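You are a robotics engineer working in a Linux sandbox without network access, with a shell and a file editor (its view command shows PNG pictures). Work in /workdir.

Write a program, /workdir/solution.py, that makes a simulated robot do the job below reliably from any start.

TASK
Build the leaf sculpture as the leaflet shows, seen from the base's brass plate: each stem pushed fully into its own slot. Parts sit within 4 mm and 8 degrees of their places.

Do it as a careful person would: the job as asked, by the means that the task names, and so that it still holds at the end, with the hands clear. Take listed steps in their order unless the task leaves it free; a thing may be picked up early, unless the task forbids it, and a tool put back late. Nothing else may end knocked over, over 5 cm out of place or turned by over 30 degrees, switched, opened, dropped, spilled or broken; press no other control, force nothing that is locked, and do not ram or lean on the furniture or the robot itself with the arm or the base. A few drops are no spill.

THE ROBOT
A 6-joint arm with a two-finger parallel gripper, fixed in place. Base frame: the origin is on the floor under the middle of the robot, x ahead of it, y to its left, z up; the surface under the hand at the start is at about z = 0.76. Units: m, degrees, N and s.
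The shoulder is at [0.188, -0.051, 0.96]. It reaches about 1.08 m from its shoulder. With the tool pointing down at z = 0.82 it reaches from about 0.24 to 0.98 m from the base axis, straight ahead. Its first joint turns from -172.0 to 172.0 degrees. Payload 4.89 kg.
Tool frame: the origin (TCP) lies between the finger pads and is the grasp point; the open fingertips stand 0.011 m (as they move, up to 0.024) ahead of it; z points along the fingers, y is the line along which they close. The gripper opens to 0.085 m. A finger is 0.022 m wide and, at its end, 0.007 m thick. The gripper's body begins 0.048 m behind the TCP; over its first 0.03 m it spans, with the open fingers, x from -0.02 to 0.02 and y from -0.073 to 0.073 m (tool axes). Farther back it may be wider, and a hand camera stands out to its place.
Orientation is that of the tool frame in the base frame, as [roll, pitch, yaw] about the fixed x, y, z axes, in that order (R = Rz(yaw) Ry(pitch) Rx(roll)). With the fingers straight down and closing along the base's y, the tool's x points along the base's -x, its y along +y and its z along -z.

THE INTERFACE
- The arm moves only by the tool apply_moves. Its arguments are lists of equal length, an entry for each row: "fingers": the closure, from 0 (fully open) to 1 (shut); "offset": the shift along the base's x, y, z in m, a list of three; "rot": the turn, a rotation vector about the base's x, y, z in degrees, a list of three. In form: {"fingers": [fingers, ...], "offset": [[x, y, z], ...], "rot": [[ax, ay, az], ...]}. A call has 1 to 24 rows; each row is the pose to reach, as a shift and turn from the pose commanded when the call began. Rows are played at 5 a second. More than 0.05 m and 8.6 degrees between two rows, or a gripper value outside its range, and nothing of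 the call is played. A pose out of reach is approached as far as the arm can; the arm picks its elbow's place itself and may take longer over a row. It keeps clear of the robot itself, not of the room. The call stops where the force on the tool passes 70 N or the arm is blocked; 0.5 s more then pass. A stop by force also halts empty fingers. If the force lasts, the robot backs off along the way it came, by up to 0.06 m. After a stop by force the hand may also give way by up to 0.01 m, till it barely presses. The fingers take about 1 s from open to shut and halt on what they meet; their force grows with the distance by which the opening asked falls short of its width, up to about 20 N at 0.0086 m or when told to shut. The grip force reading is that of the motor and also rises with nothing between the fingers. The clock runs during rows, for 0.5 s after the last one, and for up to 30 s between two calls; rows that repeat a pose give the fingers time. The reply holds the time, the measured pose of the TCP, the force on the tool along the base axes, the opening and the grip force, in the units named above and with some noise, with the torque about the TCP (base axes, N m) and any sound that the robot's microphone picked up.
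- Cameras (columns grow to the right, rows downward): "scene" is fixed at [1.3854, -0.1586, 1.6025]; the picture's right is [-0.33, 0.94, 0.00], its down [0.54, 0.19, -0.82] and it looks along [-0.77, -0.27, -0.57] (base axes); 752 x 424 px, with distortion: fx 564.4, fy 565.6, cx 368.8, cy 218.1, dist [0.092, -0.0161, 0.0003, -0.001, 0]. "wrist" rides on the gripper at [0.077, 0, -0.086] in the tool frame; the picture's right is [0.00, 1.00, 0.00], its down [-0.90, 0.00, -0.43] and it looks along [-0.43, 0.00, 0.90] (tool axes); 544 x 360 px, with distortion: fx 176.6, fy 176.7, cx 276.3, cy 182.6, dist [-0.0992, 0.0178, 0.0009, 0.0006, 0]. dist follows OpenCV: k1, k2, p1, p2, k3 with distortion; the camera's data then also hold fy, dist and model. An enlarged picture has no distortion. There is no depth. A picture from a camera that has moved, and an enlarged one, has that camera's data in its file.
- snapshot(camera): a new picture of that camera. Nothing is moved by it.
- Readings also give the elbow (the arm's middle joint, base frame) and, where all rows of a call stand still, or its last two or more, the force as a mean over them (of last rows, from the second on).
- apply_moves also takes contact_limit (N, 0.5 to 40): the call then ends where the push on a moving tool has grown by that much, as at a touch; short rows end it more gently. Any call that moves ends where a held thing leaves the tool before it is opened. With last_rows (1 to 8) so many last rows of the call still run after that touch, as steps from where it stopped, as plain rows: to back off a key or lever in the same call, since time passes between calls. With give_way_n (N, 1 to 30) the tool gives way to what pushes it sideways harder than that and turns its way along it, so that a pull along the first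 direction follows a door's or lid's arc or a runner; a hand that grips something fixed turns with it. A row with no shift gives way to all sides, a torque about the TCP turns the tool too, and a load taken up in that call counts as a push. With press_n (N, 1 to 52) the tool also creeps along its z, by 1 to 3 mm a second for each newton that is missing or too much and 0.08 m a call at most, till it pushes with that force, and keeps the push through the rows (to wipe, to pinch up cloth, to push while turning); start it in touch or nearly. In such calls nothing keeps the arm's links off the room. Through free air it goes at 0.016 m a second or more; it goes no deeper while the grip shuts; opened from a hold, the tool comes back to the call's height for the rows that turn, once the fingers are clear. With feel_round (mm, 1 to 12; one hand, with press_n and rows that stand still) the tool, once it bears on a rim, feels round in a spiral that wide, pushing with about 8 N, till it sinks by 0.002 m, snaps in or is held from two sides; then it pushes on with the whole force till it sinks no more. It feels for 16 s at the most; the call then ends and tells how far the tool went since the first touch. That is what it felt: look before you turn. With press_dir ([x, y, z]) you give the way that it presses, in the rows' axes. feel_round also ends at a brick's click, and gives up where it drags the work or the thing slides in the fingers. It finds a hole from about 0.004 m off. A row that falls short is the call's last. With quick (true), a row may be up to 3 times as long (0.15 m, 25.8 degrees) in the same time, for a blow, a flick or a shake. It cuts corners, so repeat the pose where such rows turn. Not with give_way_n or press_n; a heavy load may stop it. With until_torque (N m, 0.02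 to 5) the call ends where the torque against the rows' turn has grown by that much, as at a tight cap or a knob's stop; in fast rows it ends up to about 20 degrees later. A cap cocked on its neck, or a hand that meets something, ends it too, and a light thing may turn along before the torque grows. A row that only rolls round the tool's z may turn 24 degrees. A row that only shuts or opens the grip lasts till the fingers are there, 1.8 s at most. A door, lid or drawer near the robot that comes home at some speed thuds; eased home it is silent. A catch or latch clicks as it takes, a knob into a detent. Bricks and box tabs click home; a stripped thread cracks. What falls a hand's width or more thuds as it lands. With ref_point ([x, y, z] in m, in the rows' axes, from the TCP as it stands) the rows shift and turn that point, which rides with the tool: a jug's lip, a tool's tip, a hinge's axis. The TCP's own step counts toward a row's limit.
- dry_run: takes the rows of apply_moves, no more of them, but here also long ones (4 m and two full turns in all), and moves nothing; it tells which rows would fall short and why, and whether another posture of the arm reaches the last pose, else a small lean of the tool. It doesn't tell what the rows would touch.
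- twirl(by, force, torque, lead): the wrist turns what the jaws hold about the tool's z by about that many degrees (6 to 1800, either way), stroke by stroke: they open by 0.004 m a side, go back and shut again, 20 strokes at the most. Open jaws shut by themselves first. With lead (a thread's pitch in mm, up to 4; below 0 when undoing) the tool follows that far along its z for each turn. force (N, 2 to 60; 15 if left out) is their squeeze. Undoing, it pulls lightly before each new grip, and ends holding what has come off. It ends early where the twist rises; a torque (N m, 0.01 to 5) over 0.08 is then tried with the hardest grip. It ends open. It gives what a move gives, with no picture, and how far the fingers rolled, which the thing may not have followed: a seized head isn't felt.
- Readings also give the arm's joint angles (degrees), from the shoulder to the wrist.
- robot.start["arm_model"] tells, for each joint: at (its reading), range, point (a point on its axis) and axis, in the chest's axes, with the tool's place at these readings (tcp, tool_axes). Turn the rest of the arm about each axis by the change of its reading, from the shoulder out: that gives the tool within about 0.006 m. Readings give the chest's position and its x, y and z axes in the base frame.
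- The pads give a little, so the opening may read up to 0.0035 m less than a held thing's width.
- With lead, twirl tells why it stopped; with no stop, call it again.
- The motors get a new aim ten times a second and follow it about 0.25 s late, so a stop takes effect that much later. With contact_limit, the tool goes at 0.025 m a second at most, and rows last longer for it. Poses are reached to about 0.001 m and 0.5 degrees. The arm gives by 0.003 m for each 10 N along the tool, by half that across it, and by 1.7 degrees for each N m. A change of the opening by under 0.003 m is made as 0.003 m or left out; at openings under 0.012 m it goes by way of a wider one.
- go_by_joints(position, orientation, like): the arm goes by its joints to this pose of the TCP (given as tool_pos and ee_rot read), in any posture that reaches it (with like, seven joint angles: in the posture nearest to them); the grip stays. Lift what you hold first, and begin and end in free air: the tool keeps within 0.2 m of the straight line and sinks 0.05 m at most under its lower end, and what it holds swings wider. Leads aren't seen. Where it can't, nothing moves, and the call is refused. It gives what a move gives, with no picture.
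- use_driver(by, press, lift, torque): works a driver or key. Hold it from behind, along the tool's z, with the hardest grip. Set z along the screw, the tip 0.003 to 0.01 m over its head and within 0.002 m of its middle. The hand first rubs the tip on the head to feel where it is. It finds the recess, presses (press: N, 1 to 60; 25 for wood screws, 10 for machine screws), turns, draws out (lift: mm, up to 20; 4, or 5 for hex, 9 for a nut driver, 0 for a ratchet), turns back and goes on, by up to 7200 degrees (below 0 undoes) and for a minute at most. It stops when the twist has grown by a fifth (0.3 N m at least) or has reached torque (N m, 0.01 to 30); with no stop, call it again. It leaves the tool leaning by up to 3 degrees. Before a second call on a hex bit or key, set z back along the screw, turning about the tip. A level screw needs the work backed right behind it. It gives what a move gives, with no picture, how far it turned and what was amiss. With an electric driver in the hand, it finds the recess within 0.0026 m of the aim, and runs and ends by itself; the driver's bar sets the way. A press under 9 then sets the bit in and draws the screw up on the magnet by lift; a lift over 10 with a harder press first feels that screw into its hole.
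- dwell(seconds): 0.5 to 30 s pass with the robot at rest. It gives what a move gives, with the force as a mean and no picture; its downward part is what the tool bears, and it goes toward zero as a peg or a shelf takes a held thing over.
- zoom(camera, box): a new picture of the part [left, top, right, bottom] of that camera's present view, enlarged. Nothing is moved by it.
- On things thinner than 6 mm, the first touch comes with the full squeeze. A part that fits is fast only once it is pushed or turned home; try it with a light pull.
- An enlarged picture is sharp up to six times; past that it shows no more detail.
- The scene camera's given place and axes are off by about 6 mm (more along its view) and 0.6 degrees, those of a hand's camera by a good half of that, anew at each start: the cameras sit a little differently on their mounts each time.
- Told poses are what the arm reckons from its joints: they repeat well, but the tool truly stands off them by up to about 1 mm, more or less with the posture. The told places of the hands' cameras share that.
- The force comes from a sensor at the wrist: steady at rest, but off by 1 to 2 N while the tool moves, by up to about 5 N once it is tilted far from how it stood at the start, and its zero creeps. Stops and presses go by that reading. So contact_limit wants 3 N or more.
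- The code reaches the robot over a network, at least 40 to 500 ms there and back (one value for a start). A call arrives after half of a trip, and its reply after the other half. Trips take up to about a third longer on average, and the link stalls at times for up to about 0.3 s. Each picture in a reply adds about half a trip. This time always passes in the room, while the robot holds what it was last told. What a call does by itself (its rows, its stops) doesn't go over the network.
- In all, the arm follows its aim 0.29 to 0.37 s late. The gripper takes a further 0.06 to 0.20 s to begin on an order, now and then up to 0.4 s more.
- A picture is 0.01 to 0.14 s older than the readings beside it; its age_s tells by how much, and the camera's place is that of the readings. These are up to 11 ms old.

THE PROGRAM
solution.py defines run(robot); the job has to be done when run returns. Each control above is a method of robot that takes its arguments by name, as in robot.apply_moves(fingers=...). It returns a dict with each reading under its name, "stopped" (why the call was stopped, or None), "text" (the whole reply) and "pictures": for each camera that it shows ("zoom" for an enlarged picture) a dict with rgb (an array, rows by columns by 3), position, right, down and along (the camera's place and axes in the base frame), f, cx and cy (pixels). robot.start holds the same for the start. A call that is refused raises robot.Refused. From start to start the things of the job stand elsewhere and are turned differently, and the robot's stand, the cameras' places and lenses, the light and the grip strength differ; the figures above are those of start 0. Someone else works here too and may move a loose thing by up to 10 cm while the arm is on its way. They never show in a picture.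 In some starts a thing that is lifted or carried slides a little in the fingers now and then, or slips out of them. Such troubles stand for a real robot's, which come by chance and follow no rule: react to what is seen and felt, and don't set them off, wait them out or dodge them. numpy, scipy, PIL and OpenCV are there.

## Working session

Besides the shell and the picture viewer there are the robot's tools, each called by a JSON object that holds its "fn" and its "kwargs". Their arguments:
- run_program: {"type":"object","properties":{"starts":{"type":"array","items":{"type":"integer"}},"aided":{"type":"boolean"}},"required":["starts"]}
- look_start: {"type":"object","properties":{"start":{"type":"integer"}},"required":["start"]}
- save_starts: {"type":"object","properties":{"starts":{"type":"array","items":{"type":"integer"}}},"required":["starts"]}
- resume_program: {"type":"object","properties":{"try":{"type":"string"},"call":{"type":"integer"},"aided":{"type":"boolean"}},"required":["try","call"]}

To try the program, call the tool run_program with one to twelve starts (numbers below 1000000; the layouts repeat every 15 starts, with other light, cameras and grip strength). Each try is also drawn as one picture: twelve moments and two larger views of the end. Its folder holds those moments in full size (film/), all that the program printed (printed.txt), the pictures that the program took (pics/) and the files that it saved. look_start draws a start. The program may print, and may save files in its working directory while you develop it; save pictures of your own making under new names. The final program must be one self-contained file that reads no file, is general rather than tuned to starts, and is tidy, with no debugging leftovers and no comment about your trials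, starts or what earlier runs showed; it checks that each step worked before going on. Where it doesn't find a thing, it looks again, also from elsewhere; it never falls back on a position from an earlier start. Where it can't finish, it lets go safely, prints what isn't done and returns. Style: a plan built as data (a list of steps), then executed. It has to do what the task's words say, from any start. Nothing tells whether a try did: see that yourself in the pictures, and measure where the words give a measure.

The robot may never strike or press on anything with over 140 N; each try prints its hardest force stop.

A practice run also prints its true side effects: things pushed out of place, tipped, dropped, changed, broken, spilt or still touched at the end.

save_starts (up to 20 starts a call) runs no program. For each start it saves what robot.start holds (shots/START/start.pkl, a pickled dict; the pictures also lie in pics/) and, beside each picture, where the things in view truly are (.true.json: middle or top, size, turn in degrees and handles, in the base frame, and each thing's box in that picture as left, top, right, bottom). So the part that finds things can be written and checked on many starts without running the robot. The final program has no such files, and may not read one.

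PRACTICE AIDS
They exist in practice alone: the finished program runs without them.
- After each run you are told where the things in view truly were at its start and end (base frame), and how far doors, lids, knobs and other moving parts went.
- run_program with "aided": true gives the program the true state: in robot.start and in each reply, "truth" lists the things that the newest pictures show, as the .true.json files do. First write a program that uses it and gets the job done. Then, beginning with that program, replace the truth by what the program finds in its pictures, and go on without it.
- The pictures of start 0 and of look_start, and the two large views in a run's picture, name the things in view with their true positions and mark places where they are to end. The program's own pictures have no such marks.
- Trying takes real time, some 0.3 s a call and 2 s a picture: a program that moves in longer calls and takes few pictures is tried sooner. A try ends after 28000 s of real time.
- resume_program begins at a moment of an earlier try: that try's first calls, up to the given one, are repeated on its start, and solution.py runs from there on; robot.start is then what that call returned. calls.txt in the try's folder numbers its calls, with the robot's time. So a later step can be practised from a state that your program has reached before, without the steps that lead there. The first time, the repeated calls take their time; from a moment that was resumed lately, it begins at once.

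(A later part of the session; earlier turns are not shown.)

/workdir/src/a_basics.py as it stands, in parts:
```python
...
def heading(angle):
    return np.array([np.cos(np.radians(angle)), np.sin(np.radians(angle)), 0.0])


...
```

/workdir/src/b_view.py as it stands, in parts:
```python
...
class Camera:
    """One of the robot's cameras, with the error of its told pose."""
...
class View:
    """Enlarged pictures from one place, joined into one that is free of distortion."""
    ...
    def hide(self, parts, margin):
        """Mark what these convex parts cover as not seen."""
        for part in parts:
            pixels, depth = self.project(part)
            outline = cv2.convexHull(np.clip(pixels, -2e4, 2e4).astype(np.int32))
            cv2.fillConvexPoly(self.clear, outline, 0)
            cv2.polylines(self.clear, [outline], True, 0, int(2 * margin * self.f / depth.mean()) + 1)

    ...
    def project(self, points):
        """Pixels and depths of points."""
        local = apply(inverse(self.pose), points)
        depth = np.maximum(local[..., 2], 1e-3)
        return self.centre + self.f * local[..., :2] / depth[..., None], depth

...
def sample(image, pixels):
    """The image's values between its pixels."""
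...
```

```bash
cd /workdir; ls; wc -l src/*; cat src/a_basics.py src/b_hand.py
```

```text
body.py
collect.py
lib0.py
mm.py
mock.py
mont.py
pics
runs
shots
solution.py
src
start0
t_pat.py
v
watchdog.py
   73 src/a_basics.py
   59 src/b_hand.py
  116 src/b_view.py
  148 src/c_arm.py
  396 total
import itertools
from dataclasses import dataclass, field
from functools import lru_cache

import cv2
import numpy as np
from scipy import ndimage
from scipy.optimize import least_squares
from scipy.spatial import ConvexHull, cKDTree
from scipy.spatial.transform import Rotation

# ---------------------------------------------------------------------------
# Geometry. A pose is a 4 x 4 matrix; lengths are in m and angles in degrees.
# ---------------------------------------------------------------------------

EX, EY, UP = np.eye(3)


def unit(v):
    v = np.asarray(v, float)
    return v / np.linalg.norm(v, axis=-1, keepdims=True)


def heading(angle):
    return np.array([np.cos(np.radians(angle)), np.sin(np.radians(angle)), 0.0])


def bearing(v):
    return np.degrees(np.arctan2(v[1], v[0]))


def turn(axis, angle):
    return Rotation.from_rotvec(unit(axis) * angle, degrees=True).as_matrix()


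def axes(z, x):
    """The rotation with this z axis whose x axis is nearest to x."""
    z = unit(z)
    x = unit(x - np.dot(x, z) * z)
    return np.column_stack([x, np.cross(z, x), z])


def pose(position=(0, 0, 0), rotation=np.eye(3)):
    t = np.eye(4)
    t[:3, :3], t[:3, 3] = rotation, position
    return t


def inverse(t):
    return pose(-t[:3, :3].T @ t[:3, 3], t[:3, :3].T)


def apply(t, points):
    return np.asarray(points, float) @ t[:3, :3].T + t[:3, 3]


def shifted(t, shift):
    return pose(t[:3, 3] + shift, t[:3, :3])


def nudge(six):
    """The small motion with this shift and rotation vector (in radians)."""
    return pose(six[:3], cv2.Rodrigues(np.asarray(six[3:], float))[0])


def turn_between(a, b):
    return Rotation.from_matrix(b[:3, :3] @ a[:3, :3].T).as_rotvec(degrees=True)


def box(x, y, z):
    return np.array(list(itertools.product(x, y, z)), float)


# ---------------------------------------------------------------------------
# The hand, as convex parts in the tool frame
# ---------------------------------------------------------------------------

PAD_HALF_WIDTH = 0.011


def fingertip(opening):
    """How far the fingertips stand ahead of the TCP."""
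    return -0.0325 + np.sqrt(0.057 ** 2 - (opening / 2 - 0.006) ** 2)


def finger_parts(opening):
    """Pad, finger and linkage on the +y side."""
    h, t, share = opening / 2, fingertip(opening), opening / 0.085
    knuckle_y, knuckle_z = 0.064 + 0.006 * share, -0.064 - 0.022 * share
    ankle = [(h, t - 0.037), (h + 0.015, t - 0.037), (h + 0.035, t - 0.046)]
    links = [(h, t - 0.055), (h + 0.038, t - 0.052), (knuckle_y, knuckle_z),
             (knuckle_y, knuckle_z - 0.01), (0.04, -0.1), (0.004, -0.1)]
    return [box((-0.011, 0.011), (h, h + 0.007), (t - 0.038, t)),
            box((-0.009, 0.009), (h, h + 0.0145), (t - 0.045, t - 0.006)),
            np.array([(x, y, z) for x in (-0.0135, 0.0135) for y, z in ankle + links[:2]]),
            np.array([(x, y, z) for x in (-0.0195, 0.0195) for y, z in links])]


def body_parts():
    """Palm, housing, cable box, camera and the camera's strut."""
    rim = [0.042 * heading(a)[:2] for a in range(0, 360, 45)]
    lens = box(*[(-0.015, 0.015)] * 3) @ turn(EY, -25.5).T + [0.082, 0, -0.0985]
    return [box((-0.02, 0.02), (-0.03, 0.03), (-0.1, -0.048)),
            np.array([(x, y, z) for x, y in rim for z in (-0.2, -0.1)]),
            box((-0.054, -0.028), (-0.018, 0.018), (-0.124, -0.084)),
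            lens,
            np.vstack([box((0.03,), (-0.007, 0.007), (-0.128, -0.112)),
                       box((0.075,), (-0.007, 0.007), (-0.112, -0.096))])]


class Solid:
    """Convex parts, for the distance of points from them."""

    def __init__(self, parts):
        faces = [np.unique(ConvexHull(part).equations.round(6), axis=0) for part in parts]
        self.corners = np.vstack(parts)
        self.faces = np.vstack(faces).astype(np.float32)
        self.firsts = np.cumsum([0] + [len(f) for f in faces[:-1]])

    def distance(self, points):
        """At most the true distance; below zero inside."""
        over = self.faces[:, :3] @ np.asarray(points, np.float32).T + self.faces[:, 3:]
        return np.min([part.max(0) for part in np.split(over, self.firsts[1:])], axis=0)


@lru_cache(maxsize=None)
def hand_solids(opening):
    """The fingers on the +y side, and the rest of the hand."""
    parts = finger_parts(opening)
    return Solid(parts[:2]), Solid(parts[2:] + body_parts())
```

```bash
cd /workdir; cat src/b_view.py src/c_arm.py; cat collect.py; cat watchdog.py mock.py mm.py
```

```text
# ---------------------------------------------------------------------------
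# Pictures
# ---------------------------------------------------------------------------

def told_pose(picture):
    columns = np.column_stack([picture[k] for k in ("right", "down", "along")])
    return pose(picture["position"], Rotation.from_matrix(columns).as_matrix())


class Camera:
    """One of the robot's cameras, with the error of its told pose."""

    OVERLAP = 0.93

    def __init__(self, name, picture):
        self.name, self.lens = name, picture
        self.size = np.array(picture["rgb"].shape[1::-1], float)
        self.error = np.eye(4)

    def windows(self, told, points, zoom):
        """The boxes that cover these points when enlarged, for zoom calls."""
        local = apply(inverse(told @ self.error), points).reshape(-1, 3)
        flat = np.clip(local[:, :2] / np.maximum(local[:, 2:], 1e-3), -1.6, 1.6)
        r2 = (flat ** 2).sum(1, keepdims=True)
        k1, k2 = self.lens["dist"][:2]
        pixels = [self.lens["cx"], self.lens["cy"]] + self.lens["f"] * flat * (1 + k1 * r2 + k2 * r2 * r2)
        pixels = np.clip(pixels, 0, self.size)
        low, high, tile = pixels.min(0), pixels.max(0), self.size / zoom
        counts = np.ceil((high - low) / (tile * self.OVERLAP) - 0.15).clip(1)
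        boxes = []
        for index in itertools.product(*map(np.arange, counts)):
            middle = (low + high) / 2 + (index - (counts - 1) / 2) * tile * self.OVERLAP
            if len(pixels) < 20 or np.all(abs(pixels - middle) < tile / 2, axis=1).mean() > 0.03:
                boxes.append(self.window(middle, zoom))
        return boxes

    def window(self, middle, zoom):
        half = self.size / zoom / 2
        middle = np.clip(middle, half, self.size - half)
        return [round(float(k), 2) for k in (*(middle - half), *(middle + half))]


class View:
    """Enlarged pictures from one place, joined into one that is free of distortion."""

    def __init__(self, camera, pictures):
        self.camera, self.told = camera, told_pose(pictures[-1])
        self.f = float(np.median([p["f"] for p in pictures]))
        ends = np.array([(np.array([(0, 0), p["rgb"].shape[1::-1]]) - [p["cx"], p["cy"]]) * self.f / p["f"]
                         for p in pictures])
        self.centre = -ends[:, 0].min(0)
        self.size = tuple(int(round(k)) for k in ends[:, 1].max(0) + self.centre)
        self.rgb = np.zeros((*self.size[::-1], 3), np.uint8)
        self.clear = np.zeros(self.size[::-1], np.uint8)
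        for p, (corner, _) in zip(pictures, ends):
            warp = np.column_stack([np.eye(2) * self.f / p["f"], corner + self.centre])
            tile = cv2.warpAffine(p["rgb"], warp, self.size, flags=cv2.INTER_CUBIC, borderMode=cv2.BORDER_REPLICATE)
            filled = cv2.warpAffine(np.ones(p["rgb"].shape[:2], np.uint8), warp, self.size, flags=cv2.INTER_NEAREST)
            self.rgb[(filled > 0) | (self.clear == 0)] = tile[(filled > 0) | (self.clear == 0)]
            self.clear |= filled

    def hide(self, parts, margin):
        """Mark what these convex parts cover as not seen."""
        for part in parts:
            pixels, depth = self.project(part)
            outline = cv2.convexHull(np.clip(pixels, -2e4, 2e4).astype(np.int32))
            cv2.fillConvexPoly(self.clear, outline, 0)
            cv2.polylines(self.clear, [outline], True, 0, int(2 * margin * self.f / depth.mean()) + 1)

    @property
    def pose(self):
        return self.told @ self.camera.error

    def project(self, points):
        """Pixels and depths of points."""
        local = apply(inverse(self.pose), points)
        depth = np.maximum(local[..., 2], 1e-3)
        return self.centre + self.f * local[..., :2] / depth[..., None], depth

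    def shows(self, pixels):
        u, v = np.round(np.moveaxis(pixels, -1, 0)).astype(int)
        inside = (u >= 0) & (v >= 0) & (u < self.size[0]) & (v < self.size[1])
        return inside & (self.clear[v * inside, u * inside] > 0)

    def on_plane(self, image, chart, z):
        """An image of this view as it falls on the level plane at z."""
        world = inverse(self.pose)
        corner = apply(world, [*chart.corner, z])
        lens = np.array([[self.f, 0, self.centre[0]], [0, self.f, self.centre[1]], [0, 0, 1]])
        warp = lens @ np.column_stack([world[:3, :2] * chart.step, corner])
        return cv2.warpPerspective(image, warp, chart.size,
                                   flags=cv2.INTER_LINEAR | cv2.WARP_INVERSE_MAP)


class Chart:
    """A grid of square cells over the base frame's x and y."""

    def __init__(self, centre, reach, step):
        self.corner, self.step = np.asarray(centre[:2]) - reach, step
        self.size = (int(2 * reach / step) + 1,) * 2

    def cells(self, points):
        return (np.asarray(points)[..., :2] - self.corner) / self.step

    def places(self, cells):
        return self.corner + np.asarray(cells) * self.step


def sample(image, pixels):
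    """The image's values between its pixels."""
    flat = np.asarray(pixels, np.float32).reshape(-1, 2)
    padded = np.resize(flat, (-(-len(flat) // 1024), 1024, 2))
    values = cv2.remap(image, padded, None, cv2.INTER_LINEAR, borderMode=cv2.BORDER_REPLICATE)
    return values.reshape(-1, *image.shape[2:])[:len(flat)].reshape(*pixels.shape[:-1], *image.shape[2:])


# ---------------------------------------------------------------------------
# The arm
# ---------------------------------------------------------------------------

class Kinematics:
    """Closed-form joints of the six-joint arm, elbow up and wrist not flipped."""

    def __init__(self, start):
        model = start["arm_model"]
        real = [k for k, axis in enumerate(model["axis"]) if np.any(axis)]
        point = np.array(model["point"])[real]
        across, last = np.array(model["axis"])[[real[1], real[5]]]
        self.limits = np.array(model["range"])[real]
        self.origin = np.array(start["chest position"]) + point[0]

        def flat(v):
            return np.linalg.norm(v - across * (v @ across))

        self.upper, self.fore = flat(point[2] - point[1]), flat(point[3] - point[2])
        self.side = (point[4] - point[0]) @ across
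        self.reach = (np.array(model["tcp"]) - point[4]) @ last
        self.link = np.linalg.norm(np.array(model["tcp"]) - self.reach * last - point[4])

    def solve(self, tool):
        """The joints for a pose of the tool, or None where it is out of reach."""
        x, z = tool[:3, 0], tool[:3, 2]
        centre = tool[:3, 3] - self.reach * z - self.origin
        radius = np.hypot(centre[0], centre[1])
        if radius < self.side + 0.03:
            return None
        swing = bearing(centre) - np.degrees(np.arcsin(self.side / radius))
        out, across = heading(swing), heading(swing + 90)
        link = unit(np.cross(z, across))
        wrist = centre - self.link * link
        r, h = wrist @ out, wrist[2]
        cosine = (r * r + h * h - self.upper ** 2 - self.fore ** 2) / (2 * self.upper * self.fore)
        if abs(cosine) > 1:
            return None
        elbow = np.arccos(cosine)
        lift = np.arctan2(r, h) - np.arctan2(self.fore * np.sin(elbow), self.upper + self.fore * cosine)
        pitch = np.arctan2(-link[2], link @ out)
        yaw = np.arccos(np.clip(z @ across, -1, 1))
        roll = np.arctan2(np.cross(-link, x) @ z, -link @ x)
        return np.array([swing, *np.degrees([lift, elbow, lift + elbow - pitch, yaw, roll])])

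    def joints(self, tool):
        """As solve, but only for a posture that is well within the arm's range."""
        q = self.solve(tool)
        if q is None or np.any(q < self.limits[:, 0] + 4) or np.any(q > self.limits[:, 1] - 4):
            return None
        return q if 14 < q[2] < 150 and 20 < q[4] < 160 and 0 < q[3] < 225 else None

    def chain(self, q):
        """The places of shoulder, elbow and wrist joints, and the tool's pose."""
        out, across = heading(q[0]), heading(q[0] + 90)

        def leaning(angle):
            return out * np.sin(np.radians(angle)) + UP * np.cos(np.radians(angle))

        elbow = self.origin + self.upper * leaning(q[1])
        wrist = elbow + self.fore * leaning(q[1] + q[2])
        link = leaning(q[1] + q[2] - q[3] + 90)
        centre = wrist + self.side * across + self.link * link
        z = turn(-link, q[4] - 90) @ np.cross(across, link)
        places = np.array([self.origin + self.side * across, elbow + self.side * across, elbow,
                           wrist, wrist + self.side * across, centre])
        return places, pose(centre + self.reach * z, axes(z, turn(z, q[5]) @ -link))


class Blocked(Exception):
    """A step went otherwise than planned."""


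class Arm:
    ROW_SHIFT, ROW_TURN, ROWS, FULL_OPENING = 0.045, 8.0, 24, 0.085

    def __init__(self, robot):
        self.robot, self.reading = robot, robot.start
        self.kinematics = Kinematics(robot.start)
        self.closure = 0.0

    @property
    def pose(self):
        rotation = Rotation.from_euler("xyz", self.reading["ee_rot"], degrees=True)
        return pose(self.reading["tool_pos"], rotation.as_matrix())

    @property
    def opening(self):
        return self.reading["grip_width"]

    @property
    def force(self):
        return np.array(self.reading["ft_force"])

    def set_opening(self, opening):
        """Choose the opening that the next rows will ask for."""
        self.closure = float(np.clip(1 - opening / self.FULL_OPENING, 0, 1))

    def rows_between(self, a, b, pace=1.0):
        """Poses from a to b: in a straight line, turning as the joints would."""
        qa, qb = self.kinematics.solve(a), self.kinematics.solve(b)
        whole = turn_between(a, b)
        by_joints = qa is not None and qb is not None and max(np.linalg.norm(whole), abs(qa[5] - qb[5])) > 25
        shift = b[:3, 3] - a[:3, 3]
        count = int(max(np.linalg.norm(shift) / self.ROW_SHIFT, np.linalg.norm(whole) / self.ROW_TURN) / pace) + 1
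        for _ in range(6):
            rows = []
            for t in np.arange(1, count) / count:
                if by_joints:
                    rotation = self.kinematics.chain(qa + (qb - qa) * t)[1][:3, :3]
                else:
                    rotation = Rotation.from_rotvec(whole * t, degrees=True).as_matrix() @ a[:3, :3]
                rows.append(pose(a[:3, 3] + shift * t, rotation))
            rows.append(b)
            widest = max(np.linalg.norm(turn_between(p, q)) for p, q in zip([a] + rows, rows))
            if widest <= self.ROW_TURN * pace:
                return rows
            count += 1 + int(count * min(widest / (self.ROW_TURN * pace) - 1, 0.5))
        raise Blocked("no smooth way between two poses")

    def play(self, rows, **options):
        """Go through these poses; tells why the arm stopped short, or None."""
        origin = self.pose
        for first in range(0, len(rows), self.ROWS):
            part = rows[first:first + self.ROWS]
            self.reading = self.robot.apply_moves(
                fingers=[self.closure] * len(part),
                offset=[(row[:3, 3] - origin[:3, 3]).tolist() for row in part],
                rot=[turn_between(origin, row).tolist() for row in part], **options)
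            if self.reading["stopped"]:
                return self.reading["stopped"]
            origin = part[-1]
        return None

    def through(self, stations, pace=1.0):
        """Go through free air by way of these poses and come to rest."""
        rows = []
        for a, b in zip([self.pose] + stations, stations):
            rows += self.rows_between(a, b, pace)
        stop = self.play(rows + rows[-1:])
        if stop:
            raise Blocked(stop)

    def grip(self, opening):
        self.set_opening(opening)
        self.play([self.pose] * 3)


import pickle
def run(robot):
    arm=Arm(robot); st=robot.start; K=arm.kinematics
    cams={k:Camera(k,st['pictures'][k]) for k in('scene','wrist')}
    mount=inverse(arm.pose)@told_pose(st['pictures']['wrist'])
    T={t['name']:t for t in st['truth']}
    m=np.mean([t['centre'] for n,t in T.items() if 'stem' in n],0)
    base=np.array(T['sculpture base']['centre'])
    B={(.026):(.535,-.532),.207:(.635,-.482),.125:(.535,-.482),.397:(.382,.585),.269:(.685,-.432),.165:(.585,-.532),.291:(.635,-.482),.188:(.635,-.521),.274:(.685,-.482),.172:(.635,-.532),.196:(.635,-.432),.226:(.535,-.432),.27:(.635,-.532),.183:(.585,-.482),.201:(.535,-.482)}
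    blk=np.array([*B[min(B,key=lambda k:abs(k-base[0]))],0.77])
    along=EY if m[1]>0 else EX
    away=EX if m[1]>0 else -EY
    data={'start':{k:v for k,v in st.items()},'shots':[],'blk':blk}
    def shoot(tag,cam,boxes):
        pics=[robot.zoom(camera=cam,box=b)['pictures']['zoom'] for b in boxes[:6]]
        data['shots'].append(dict(tag=tag,cam=cam,pics=pics,tool=arm.pose,opening=arm.opening))
    def gaze(eye,target,lean=18):
        best=None; q0=K.solve(arm.pose)
        for a in range(0,360,15):
            R=axes(target-eye,heading(a))@axes([-np.sin(np.radians(lean)),0,np.cos(np.radians(lean))],EX).T
            t=pose(eye-R@mount[:3,3],R); q=K.joints(t)
            if q is None: continue
            c=abs(q-q0)[5]/400+abs(heading(a)@along)*2
            if best is None or c<best[0]: best=(c,t)
    def go(t):
        arm.through([t])
    wc=cams['wrist']; sc=cams['scene']; told=told_pose(sc.lens)
    shoot('whole','scene',[sc.window(sc.size*(a,b),1.9) for a in(.25,.75) for b in(.25,.75)])
    arm.through([pose([*arm.pose[:2,3],1.12],arm.pose[:3,:3])])
    for off in (-away*0.16+UP*0.34,away*0.03+along*0.16+UP*0.38):
        t=gaze(base+off,base,10)
        if t is None: print('no base view'); continue
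        go(t); shoot('base','wrist',wc.windows(arm.pose@mount,[base+heading(T['sculpture base']['yaw'])*k for k in (-.19,.19)],3.2))
        if len(data['shots'])==2:
            d=np.linalg.norm(told[:3,3]-blk); z=min(6,d/0.0008/sc.lens['f'])
            pts=np.array([blk+along*a+away*b for a in np.linspace(-.28,.3,12) for b in np.linspace(-.17,.28,10) if np.hypot(a,b)<0.33])
            shoot('survey','scene',sc.windows(told,pts,z))
    for a,b in ((-1,-1),(-1,1),(0,1),(1,1),(1,-1),(0,-1)):
        eye=blk+along*0.2*a+away*(0.14*b-0.02)+UP*0.38
        for k in range(20):
            t=gaze(eye,blk+along*0.13*a+away*(0.05*b+0.04),3)
            if t is not None: break
            eye=eye-unit([eye[0]-.06,eye[1],0])*0.02
        go(t); 
        shoot('survey','wrist',[wc.window((u,v),3.2) for u in(197,355) for v in(66,170)])
    pickle.dump(data,open('data.pkl','wb'))
import threading as _th, os as _os
def _bark():
    print('WATCHDOG',flush=True); _os._exit(3)
_t=_th.Timer(WATCH,_bark); _t.daemon=True; _t.start()
import pickle,json,sys,numpy as np
from scipy.spatial.transform import Rotation as Ro
class Mock:
    def __init__(s,i):
        s.start=pickle.load(open(f'/workdir/shots/{i}/start.pkl','rb')); s.start['truth']=json.load(open(f'/workdir/shots/{i}/pics/000_scene.true.json'))['things']; s.r=dict(s.start); s.n=0;s.z=0
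    def apply_moves(s,fingers,offset,rot,**k):
        o=np.array([[0,0,0]]+offset); R=Ro.from_rotvec([[0,0,0]]+rot,degrees=True)
        assert len(fingers)<=24 and np.linalg.norm(np.diff(o,axis=0),axis=1).max()<=.05 and np.degrees((R[1:]*R[:-1].inv()).magnitude()).max()<=8.6
        s.r=dict(s.r,tool_pos=list(np.array(s.r['tool_pos'])+o[-1]),ee_rot=list((R[-1]*Ro.from_euler('xyz',s.r['ee_rot'],degrees=True)).as_euler('xyz',degrees=True))); s.n+=1
        return s.r
    def zoom(s,camera,box):
        s.z+=1; return {'pictures':{'zoom':s.start['pictures'][camera]}}
if __name__=='__main__':
    import os; os.chdir('/tmp'); g={}; exec(open('/workdir/solution.py').read(),g)
    for i in range(15):
        m=Mock(i); g['run'](m); print(i,m.n,m.z,end='; ')
import sys,cv2,numpy as np
# mm.py out cols scale files...
out,cols,sc=sys.argv[1],int(sys.argv[2]),float(sys.argv[3])
ims=[cv2.imread(f) for f in sys.argv[4:]]
ims=[cv2.resize(i,None,fx=sc,fy=sc,interpolation=cv2.INTER_CUBIC if sc>1 else cv2.INTER_AREA) for i in ims]
H=max(i.shape[0] for i in ims);W=max(i.shape[1] for i in ims)
rows=(len(ims)+cols-1)//cols
M=np.zeros((rows*H,cols*W,3),np.uint8)
for k,i in enumerate(ims):
    y,x=k//cols*H,k%cols*W
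    M[y:y+i.shape[0],x:x+i.shape[1]]=i
    cv2.putText(M,sys.argv[4+k].split('/')[-1][:-4],(x+3,y+14),0,0.5,(255,0,255),1)
cv2.imwrite(out,M)
```

```bash
cd /workdir; cat t_pat.py; python3 -c "
import pickle
d=pickle.load(open('runs/013_start15/data.pkl','rb'))
for t in d['start']['truth']: print(t)
for s in d['shots']: print(s['tag'],s['cam'],len(s['pics']),s['pics'][0]['rgb'].shape,round(s['pics'][0]['f']),s['pics'][0]['position'])
print(d['start'].keys())
"; ls runs
```

```text
exec(open('src/a_basics.py').read()+open('src/b_view.py').read())
import pickle,json
BASE=np.array([[(i-4)*0.04,-0.012 if i%2==0 else 0.012] for i in range(9)])
BLOCK=np.array(list(itertools.product((-.065,0,.065),repeat=2)))
def dark_spots(views,chart,z):
    out=[]
    for v in views:
        g=v.on_plane(np.log(v.rgb[:,:,:2].mean(2,dtype=np.float32)+12),chart,z)
        ok=cv2.erode(v.on_plane(v.clear*255,chart,z),np.ones((13,13)))>250
        n=int(0.018/chart.step)|1
        dark=cv2.GaussianBlur(cv2.morphologyEx(g,cv2.MORPH_BLACKHAT,np.ones((n,n))),(0,0),0.002/chart.step)
        rr=0.0135/chart.step
        ys,xs=np.nonzero((dark==cv2.dilate(dark,np.ones((n,n))))&(dark>0.2)&ok)
        c=np.column_stack([xs,ys]).astype(float)
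        if not len(c): continue
        ring=sample(g,c[:,None]+rr*np.array([heading(a)[:2] for a in range(0,360,20)]))
        mid=sample(cv2.GaussianBlur(g,(0,0),0.0015/chart.step),c)
        good=(ring.min(1)-mid>0.15)&(np.ptp(ring,axis=1)<0.8*(np.median(ring,1)-mid))
        out.append(chart.places(c[good]))
    return np.vstack(out)
def match(spots,pat,tol=0.004):
    tree=cKDTree(spots); best=(0,None)
    zs=spots@[1,1j]; zp=pat@[1,1j]
    for i,j in itertools.permutations(range(9),2):
        d=abs(zp[j]-zp[i])
        if i>j or d>0.135 or d<0.06: continue
        D=zs[None]-zs[:,None]
        a,b=np.nonzero(abs(abs(D)-d)<tol)
        if not len(a): continue
        r=D[a,b]/(zp[j]-zp[i]); r/=abs(r)
        t=(zs[a]+zs[b])/2-r*(zp[i]+zp[j])/2
        P=t[:,None]+r[:,None]*zp
        dist,_=tree.query(np.stack([P.real,P.imag],-1))
        sc=np.exp(-(dist/(1.5*tol))**2).sum(1)
        k=sc.argmax()
        if sc[k]>best[0]: best=(sc[k],t[k],np.degrees(np.angle(r[k])))
    return best
for i in range(15):
    s=pickle.load(open(f'shots/{i}/start.pkl','rb')); p=dict(s['pictures']['scene'])
    K=np.array([[p['f'],0,p['cx']],[0,p['fy'],p['cy']],[0,0,1]]); K2=K.copy(); K2[1,1]=p['f']
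    p['rgb']=cv2.undistort(p['rgb'],K,p['dist'],None,K2)
    v=View(Camera('scene',p),p); ch=Chart([0.06,0],1.0,0.0015)
    T={t['name']:t for t in json.load(open(f'shots/{i}/pics/000_scene.true.json'))['things']}
    a=dark_spots([v],ch,0.792); b=dark_spots([v],ch,0.784)
    print(i,len(a),np.round(match(a,BASE),3),T['sculpture base']['centre'],T['sculpture base']['yaw'],np.round(match(b,BLOCK),3))
{'name': 'sculpture base', 'centre': [0.026, -0.546, 0.776], 'size': [0.38, 0.07, 0.032], 'yaw': 14.0, 'tilt': 0, 'foot_top_z': [0.76, 0.792]}
{'name': 'short gold leaf stem', 'centre': [0.693, -0.625, 0.765], 'size': [0.036, 0.013, 0.099], 'yaw': 80.0, 'tilt': 93, 'foot_top_z': [0.756, 0.774]}
{'name': 'short green leaf stem', 'centre': [0.44, -0.404, 0.765], 'size': [0.036, 0.013, 0.099], 'yaw': 90.0, 'tilt': 93, 'foot_top_z': [0.756, 0.774]}
{'name': 'short black leaf stem', 'centre': [0.611, -0.663, 0.765], 'size': [0.036, 0.013, 0.099], 'yaw': -95.0, 'tilt': 93, 'foot_top_z': [0.756, 0.774]}
{'name': 'medium gold leaf stem', 'centre': [0.719, -0.506, 0.765], 'size': [0.036, 0.013, 0.144], 'yaw': -135.0, 'tilt': 92, 'foot_top_z': [0.755, 0.774]}
{'name': 'medium green leaf stem', 'centre': [0.369, -0.531, 0.765], 'size': [0.036, 0.013, 0.144], 'yaw': 136.0, 'tilt': 92, 'foot_top_z': [0.755, 0.774]}
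{'name': 'medium black leaf stem', 'centre': [0.658, -0.42, 0.765], 'size': [0.036, 0.013, 0.144], 'yaw': -113.0, 'tilt': 92, 'foot_top_z': [0.755, 0.774]}
{'name': 'tall gold leaf stem', 'centre': [0.56, -0.757, 0.774], 'size': [0.036, 0.013, 0.189], 'yaw': 90.0, 'tilt': 86, 'foot_top_z': [0.75, 0.798]}
{'name': 'tall green leaf stem', 'centre': [0.438, -0.695, 0.765], 'size': [0.036, 0.013, 0.189], 'yaw': 20.0, 'tilt': 92, 'foot_top_z': [0.755, 0.774]}
{'name': 'tall black leaf stem', 'centre': [0.678, -0.625, 0.774], 'size': [0.036, 0.013, 0.189], 'yaw': 107.0, 'tilt': 86, 'foot_top_z': [0.75, 0.798]}
whole scene 4 (421, 752, 3) 792 [ 0.9421 -0.1098  1.5467]
base wrist 1 (358, 544, 3) 523 [ 0.0794 -0.3534  1.1275]
survey scene 4 (421, 752, 3) 1214 [ 0.9421 -0.1098  1.5467]
base wrist 1 (358, 544, 3) 524 [ 0.1868 -0.5763  1.1555]
survey wrist 4 (358, 544, 3) 452 [ 0.3354 -0.3719  1.1512]
survey wrist 4 (358, 544, 3) 452 [ 0.3356 -0.6524  1.1494]
survey wrist 4 (358, 544, 3) 452 [ 0.5356 -0.6516  1.1506]
survey wrist 4 (358, 544, 3) 452 [ 0.7062 -0.6249  1.15  ]
survey wrist 4 (358, 544, 3) 452 [ 0.7336 -0.3726  1.1508]
survey wrist 4 (358, 544, 3) 452 [ 0.5349 -0.3721  1.1498]
dict_keys(['stopped', 'text', 'clock', 'tool_pos', 'ee_rot', 'ft_force', 'wrist_torque', 'grip_width', 'grip_force', 'joint angles', 'elbow', 'chest position', 'chest axes', 'truth', 'pictures', 'arm_model'])
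002_start1
003_start13
004_start13
005_start0
005_start1
005_start10
005_start11
005_start2
005_start3
005_start4
005_start5
005_start6
005_start7
005_start8
005_start9
006_start13
007_start13
008_start13
009_start13
010_start13
011_start10
011_start3
012_start10
013_start15
013_start16
013_start17
013_start18
013_start19
013_start20
013_start21
013_start22
013_start23
013_start24
013_start25
013_start26
014_start27
014_start28
014_start29
```

View /workdir/start0/pics/000_scene.png

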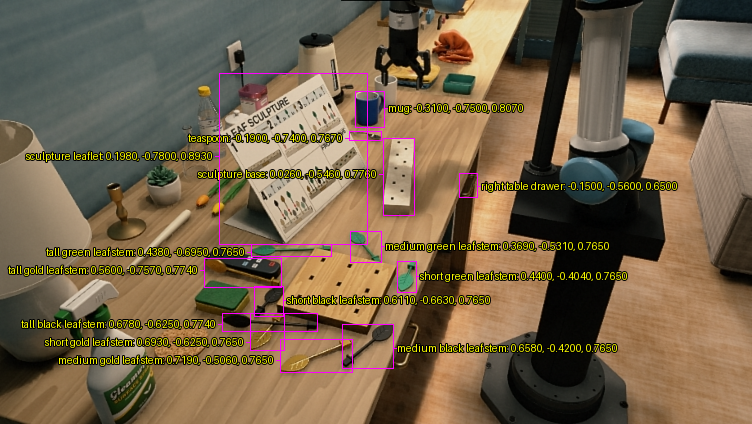

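```bash
cd /workdir; cat > dev.py <<'EOF'
import glob,pickle,time,sys,os
exec(''.join(open(f).read() for f in sorted(glob.glob('/workdir/src/[a-y]*.py'))))
def load(i):
    f=glob.glob(f'/workdir/runs/01[34]_start{i+15}/data.pkl')[0]
    d=pickle.load(open(f,'rb')); st=d['start']
    d['cams']={k:Camera(k,st['pictures'][k]) for k in('scene','wrist')}
    d['T']={t['name']:t for t in st['truth']}
    d['views']=[]
    for s in d['shots']:
        v=View(d['cams'][s['cam']],s['pics']); v.tag=s['tag']; v.tool=s['tool']; v.opening=s['opening']; d['views'].append(v)
    return d
def save(name,rgb): cv2.imwrite('/workdir/v/'+name+'.png',np.ascontiguousarray(rgb[:,:,::-1]))
def montage(ims,cols,w=None):
    if w: ims=[cv2.resize(i,None,fx=w/i.shape[1],fy=w/i.shape[1],interpolation=cv2.INTER_AREA) for i in ims]
    ims=[np.dstack([i]*3) if i.ndim==2 else i for i in ims]
    H=max(i.shape[0] for i in ims);W=max(i.shape[1] for i in ims)
    M=np.zeros((-(-len(ims)//cols)*H,cols*W,3),np.uint8)
    for k,i in enumerate(ims): M[k//cols*H:k//cols*H+i.shape[0],k%cols*W:k%cols*W+i.shape[1]]=i
    return M
EOF
python3 -c "
exec(open('dev.py').read())
d=load(5)
print([v.size for v in d['views']])
save('a',montage([v.rgb for v in d['views'][2:3]+d['views'][4:9]],2,950))
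"
```

```text
[(1405, 799), (544, 358), (757, 718), (544, 358), (1080, 679), (1080, 679), (1080, 679), (1080, 679), (1080, 679), (1080, 679)]
```

View /workdir/v/a.png

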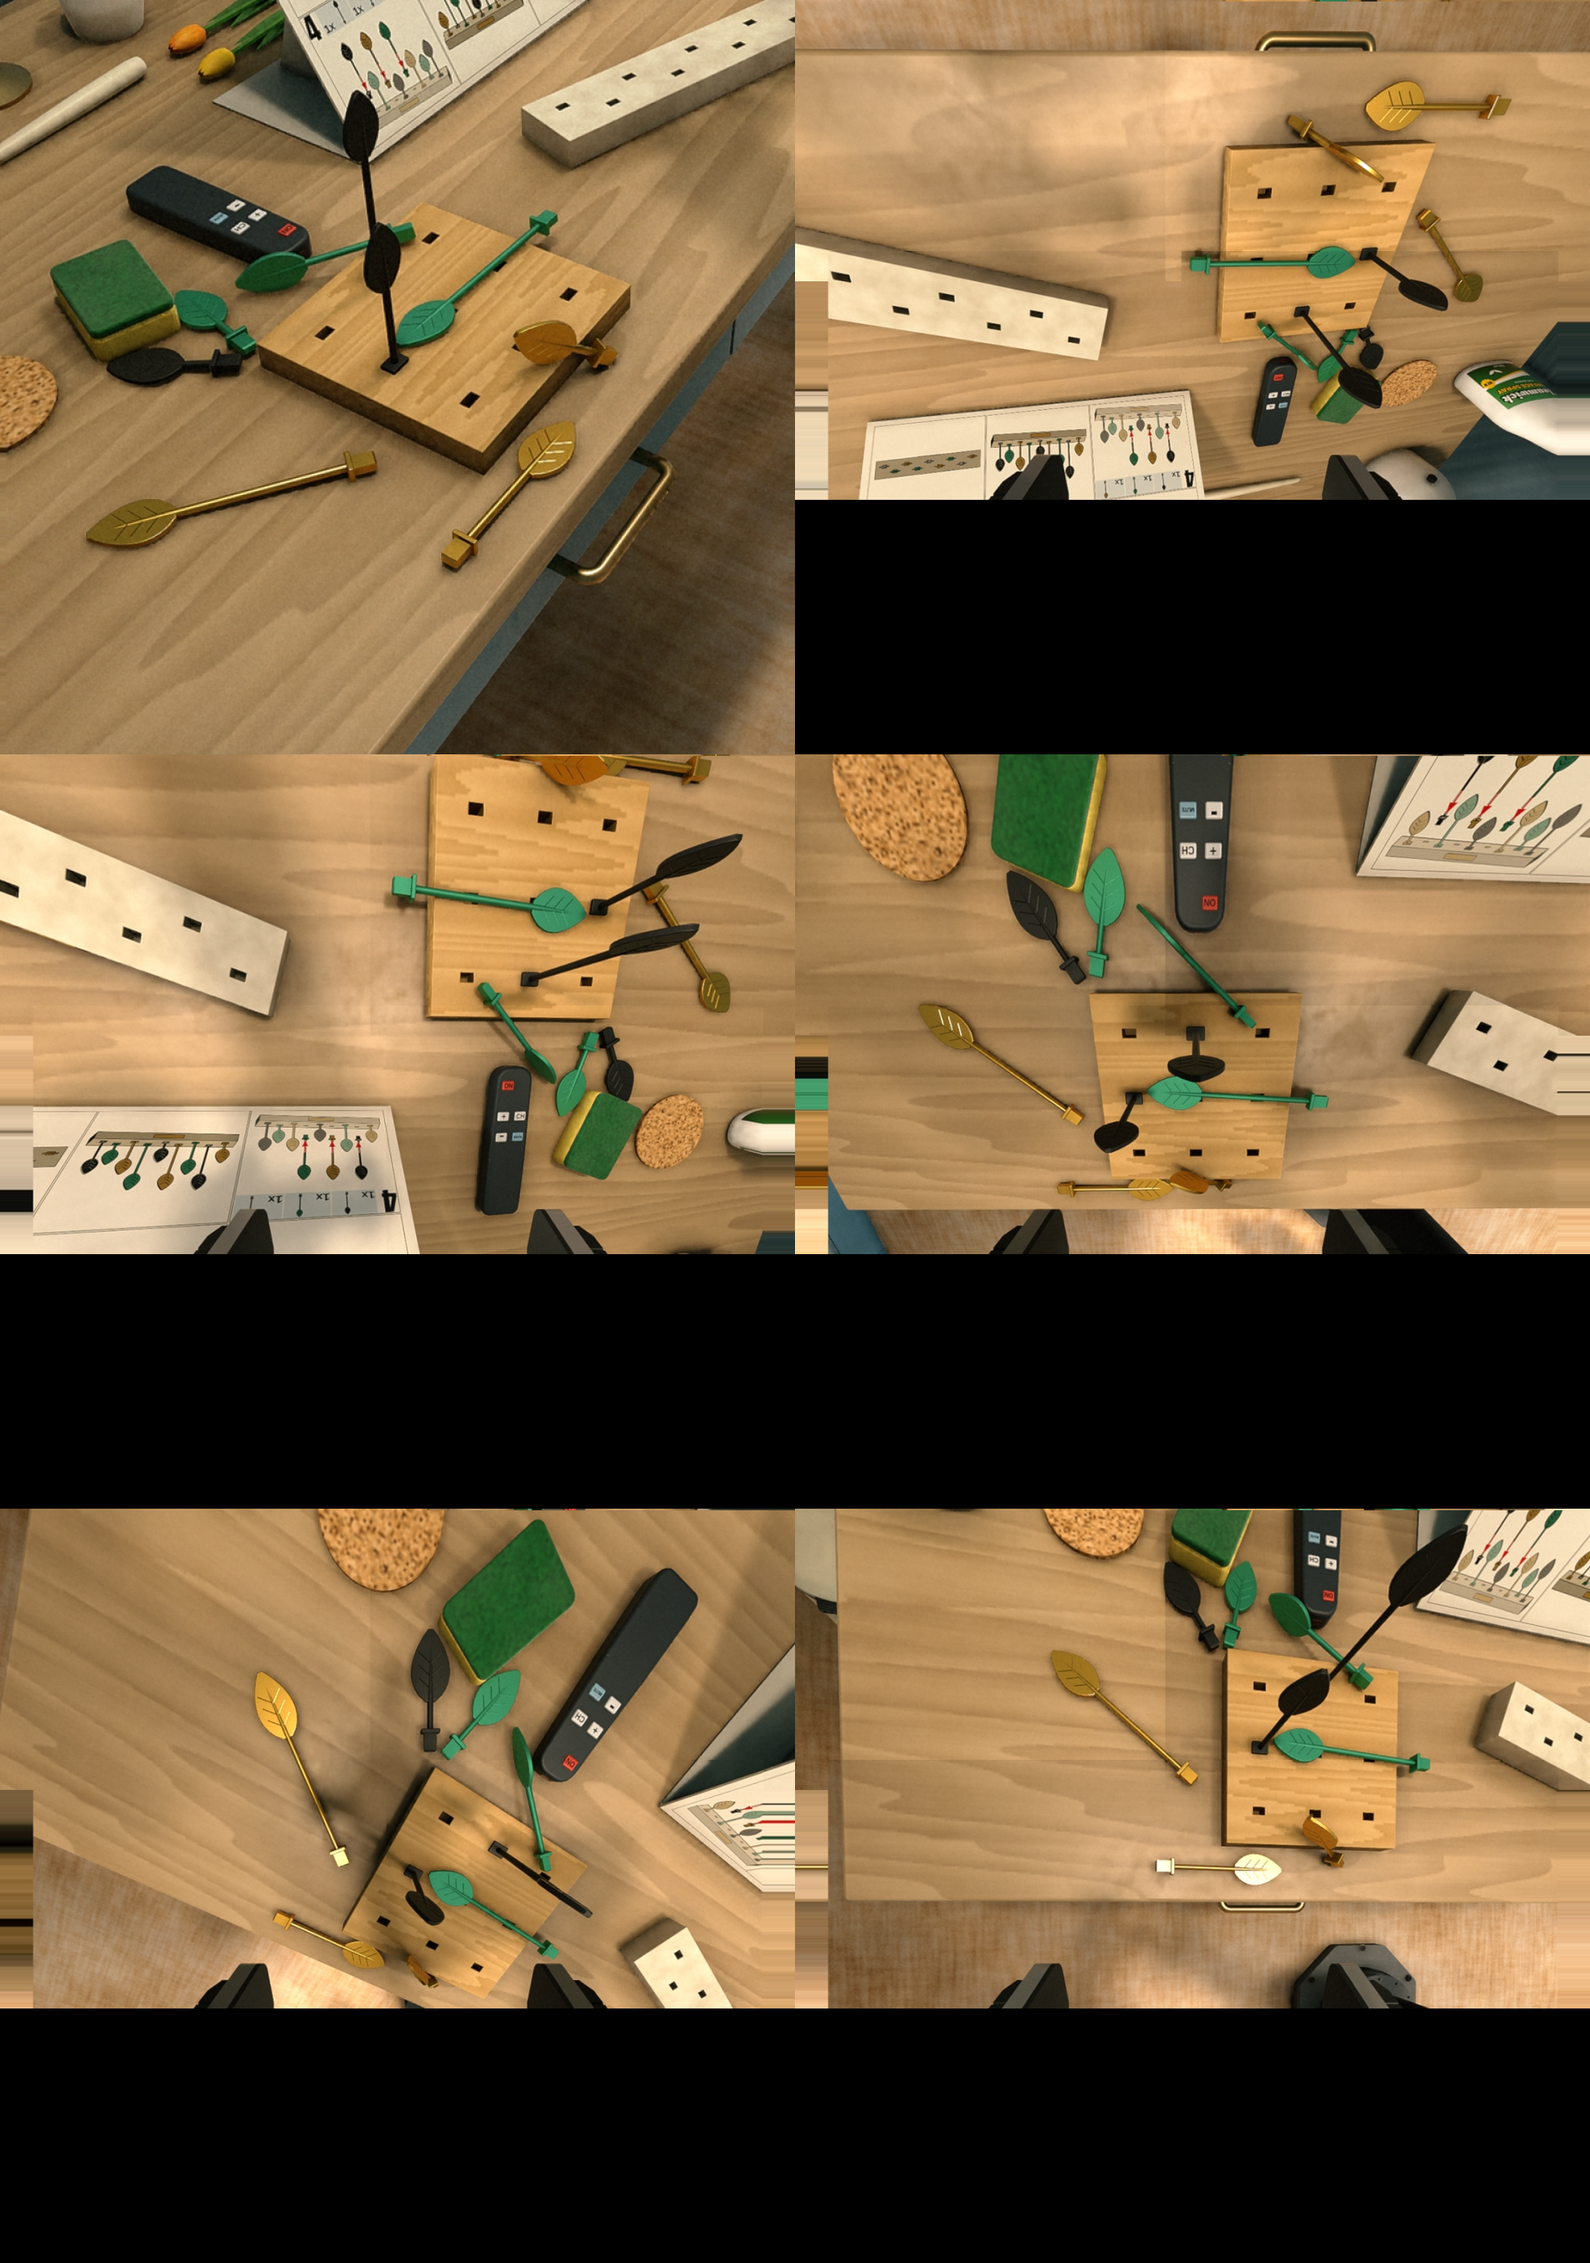

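```bash
cd /workdir; python3 - <<'EOF'
import re
s=open('src/b_view.py').read()
old=s[s.index("            tile = cv2.warpAffine(p[\"rgb\"]"):s.index("    def hide(")]
new='''            tile = cv2.warpAffine(p["rgb"], warp, self.size, flags=cv2.INTER_CUBIC, borderMode=cv2.BORDER_REPLICATE)
            filled = cv2.warpAffine(np.ones(p["rgb"].shape[:2], np.uint8), warp, self.size, flags=cv2.INTER_NEAREST)
            shared = (filled & self.clear) > 0
            if shared.sum() > 500:
                gain = np.median((self.rgb[shared] + 1.0) / (tile[shared] + 1.0))
                tile = cv2.convertScaleAbs(tile, alpha=gain)
            np.copyto(self.rgb, tile, where=(self.clear == 0)[..., None])
            self.clear |= filled

'''
s=s.replace(old,new)
open('src/b_view.py','w').write(s)
EOF
python3 -c "
exec(open('dev.py').read())
for i in range(15):
    d=load(i)
    out=[]
    for v in d['views']:
        if v.tag=='survey':
            m=np.median(v.rgb[v.clear>0][::7],0); out.append('%3d %.2f %.2f'%(m[0],m[1]/m[0],m[2]/m[0]))
    b=d['T']['sculpture base']
    v=d['views'][3]; c=sample(v.rgb,v.project(np.array(b['centre'])+[0,0,.016]+np.linspace(-.1,.1,30)[:,None]*heading(b['yaw']))[0]); 
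    print(i,b['centre'][2],'|'.join(out[:5]),np.median(c,0))
"
```

```text
0 0.776 220 0.81 0.58|255 0.84 0.60|236 0.85 0.61|237 0.80 0.57|214 0.79 0.56 [255.  255.  246.5]
1 0.776 164 0.78 0.56|188 0.76 0.52|213 0.77 0.52|184 0.76 0.52|188 0.76 0.52 [237.5 217.5 186.5]
2 0.776 159 0.82 0.58|180 0.84 0.61|188 0.86 0.62|177 0.84 0.60|154 0.84 0.60 [245.5 239.  210.5]
3 0.776 138 0.76 0.51|167 0.79 0.56|162 0.80 0.57|175 0.79 0.56|158 0.79 0.56 [231.  211.  178.5]
4 0.776 187 0.76 0.52|158 0.80 0.56|182 0.84 0.58|156 0.80 0.55|144 0.81 0.56 [254. 244. 212.]
5 0.776 152 0.80 0.51|187 0.78 0.51|186 0.79 0.51|173 0.78 0.50|169 0.78 0.50 [255. 242. 192.]
6 0.776 165 0.78 0.55|191 0.79 0.55|176 0.79 0.55|170 0.79 0.55|171 0.78 0.55 [255.  243.5 209. ]
7 0.776 172 0.78 0.55|230 0.79 0.57|234 0.79 0.57|216 0.78 0.56|196 0.78 0.56 [255. 255. 237.]
8 0.776 228 0.79 0.54|210 0.80 0.56|203 0.81 0.57|212 0.80 0.56|191 0.80 0.55 [253.5 245.  215.5]
9 0.776 160 0.78 0.56|147 0.82 0.59|140 0.84 0.60|135 0.82 0.58|122 0.82 0.58 [199.  188.5 165. ]
10 0.776 198 0.77 0.53|221 0.81 0.58|205 0.81 0.59|192 0.81 0.57|206 0.81 0.57 [255.  254.  224.5]
11 0.776 184 0.80 0.57|218 0.78 0.55|215 0.78 0.56|210 0.78 0.54|190 0.77 0.55 [255.  241.5 208.5]
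12 0.776 161 0.81 0.57|182 0.76 0.54|163 0.77 0.53|175 0.77 0.53|168 0.77 0.54 [234.5 205.  171.5]
13 0.776 170 0.76 0.52|184 0.77 0.55|188 0.77 0.55|171 0.77 0.55|170 0.78 0.56 [235. 216. 190.]
14 0.776 204 0.80 0.58|219 0.78 0.56|219 0.79 0.58|221 0.77 0.56|182 0.77 0.55 [255. 254. 227.]
```

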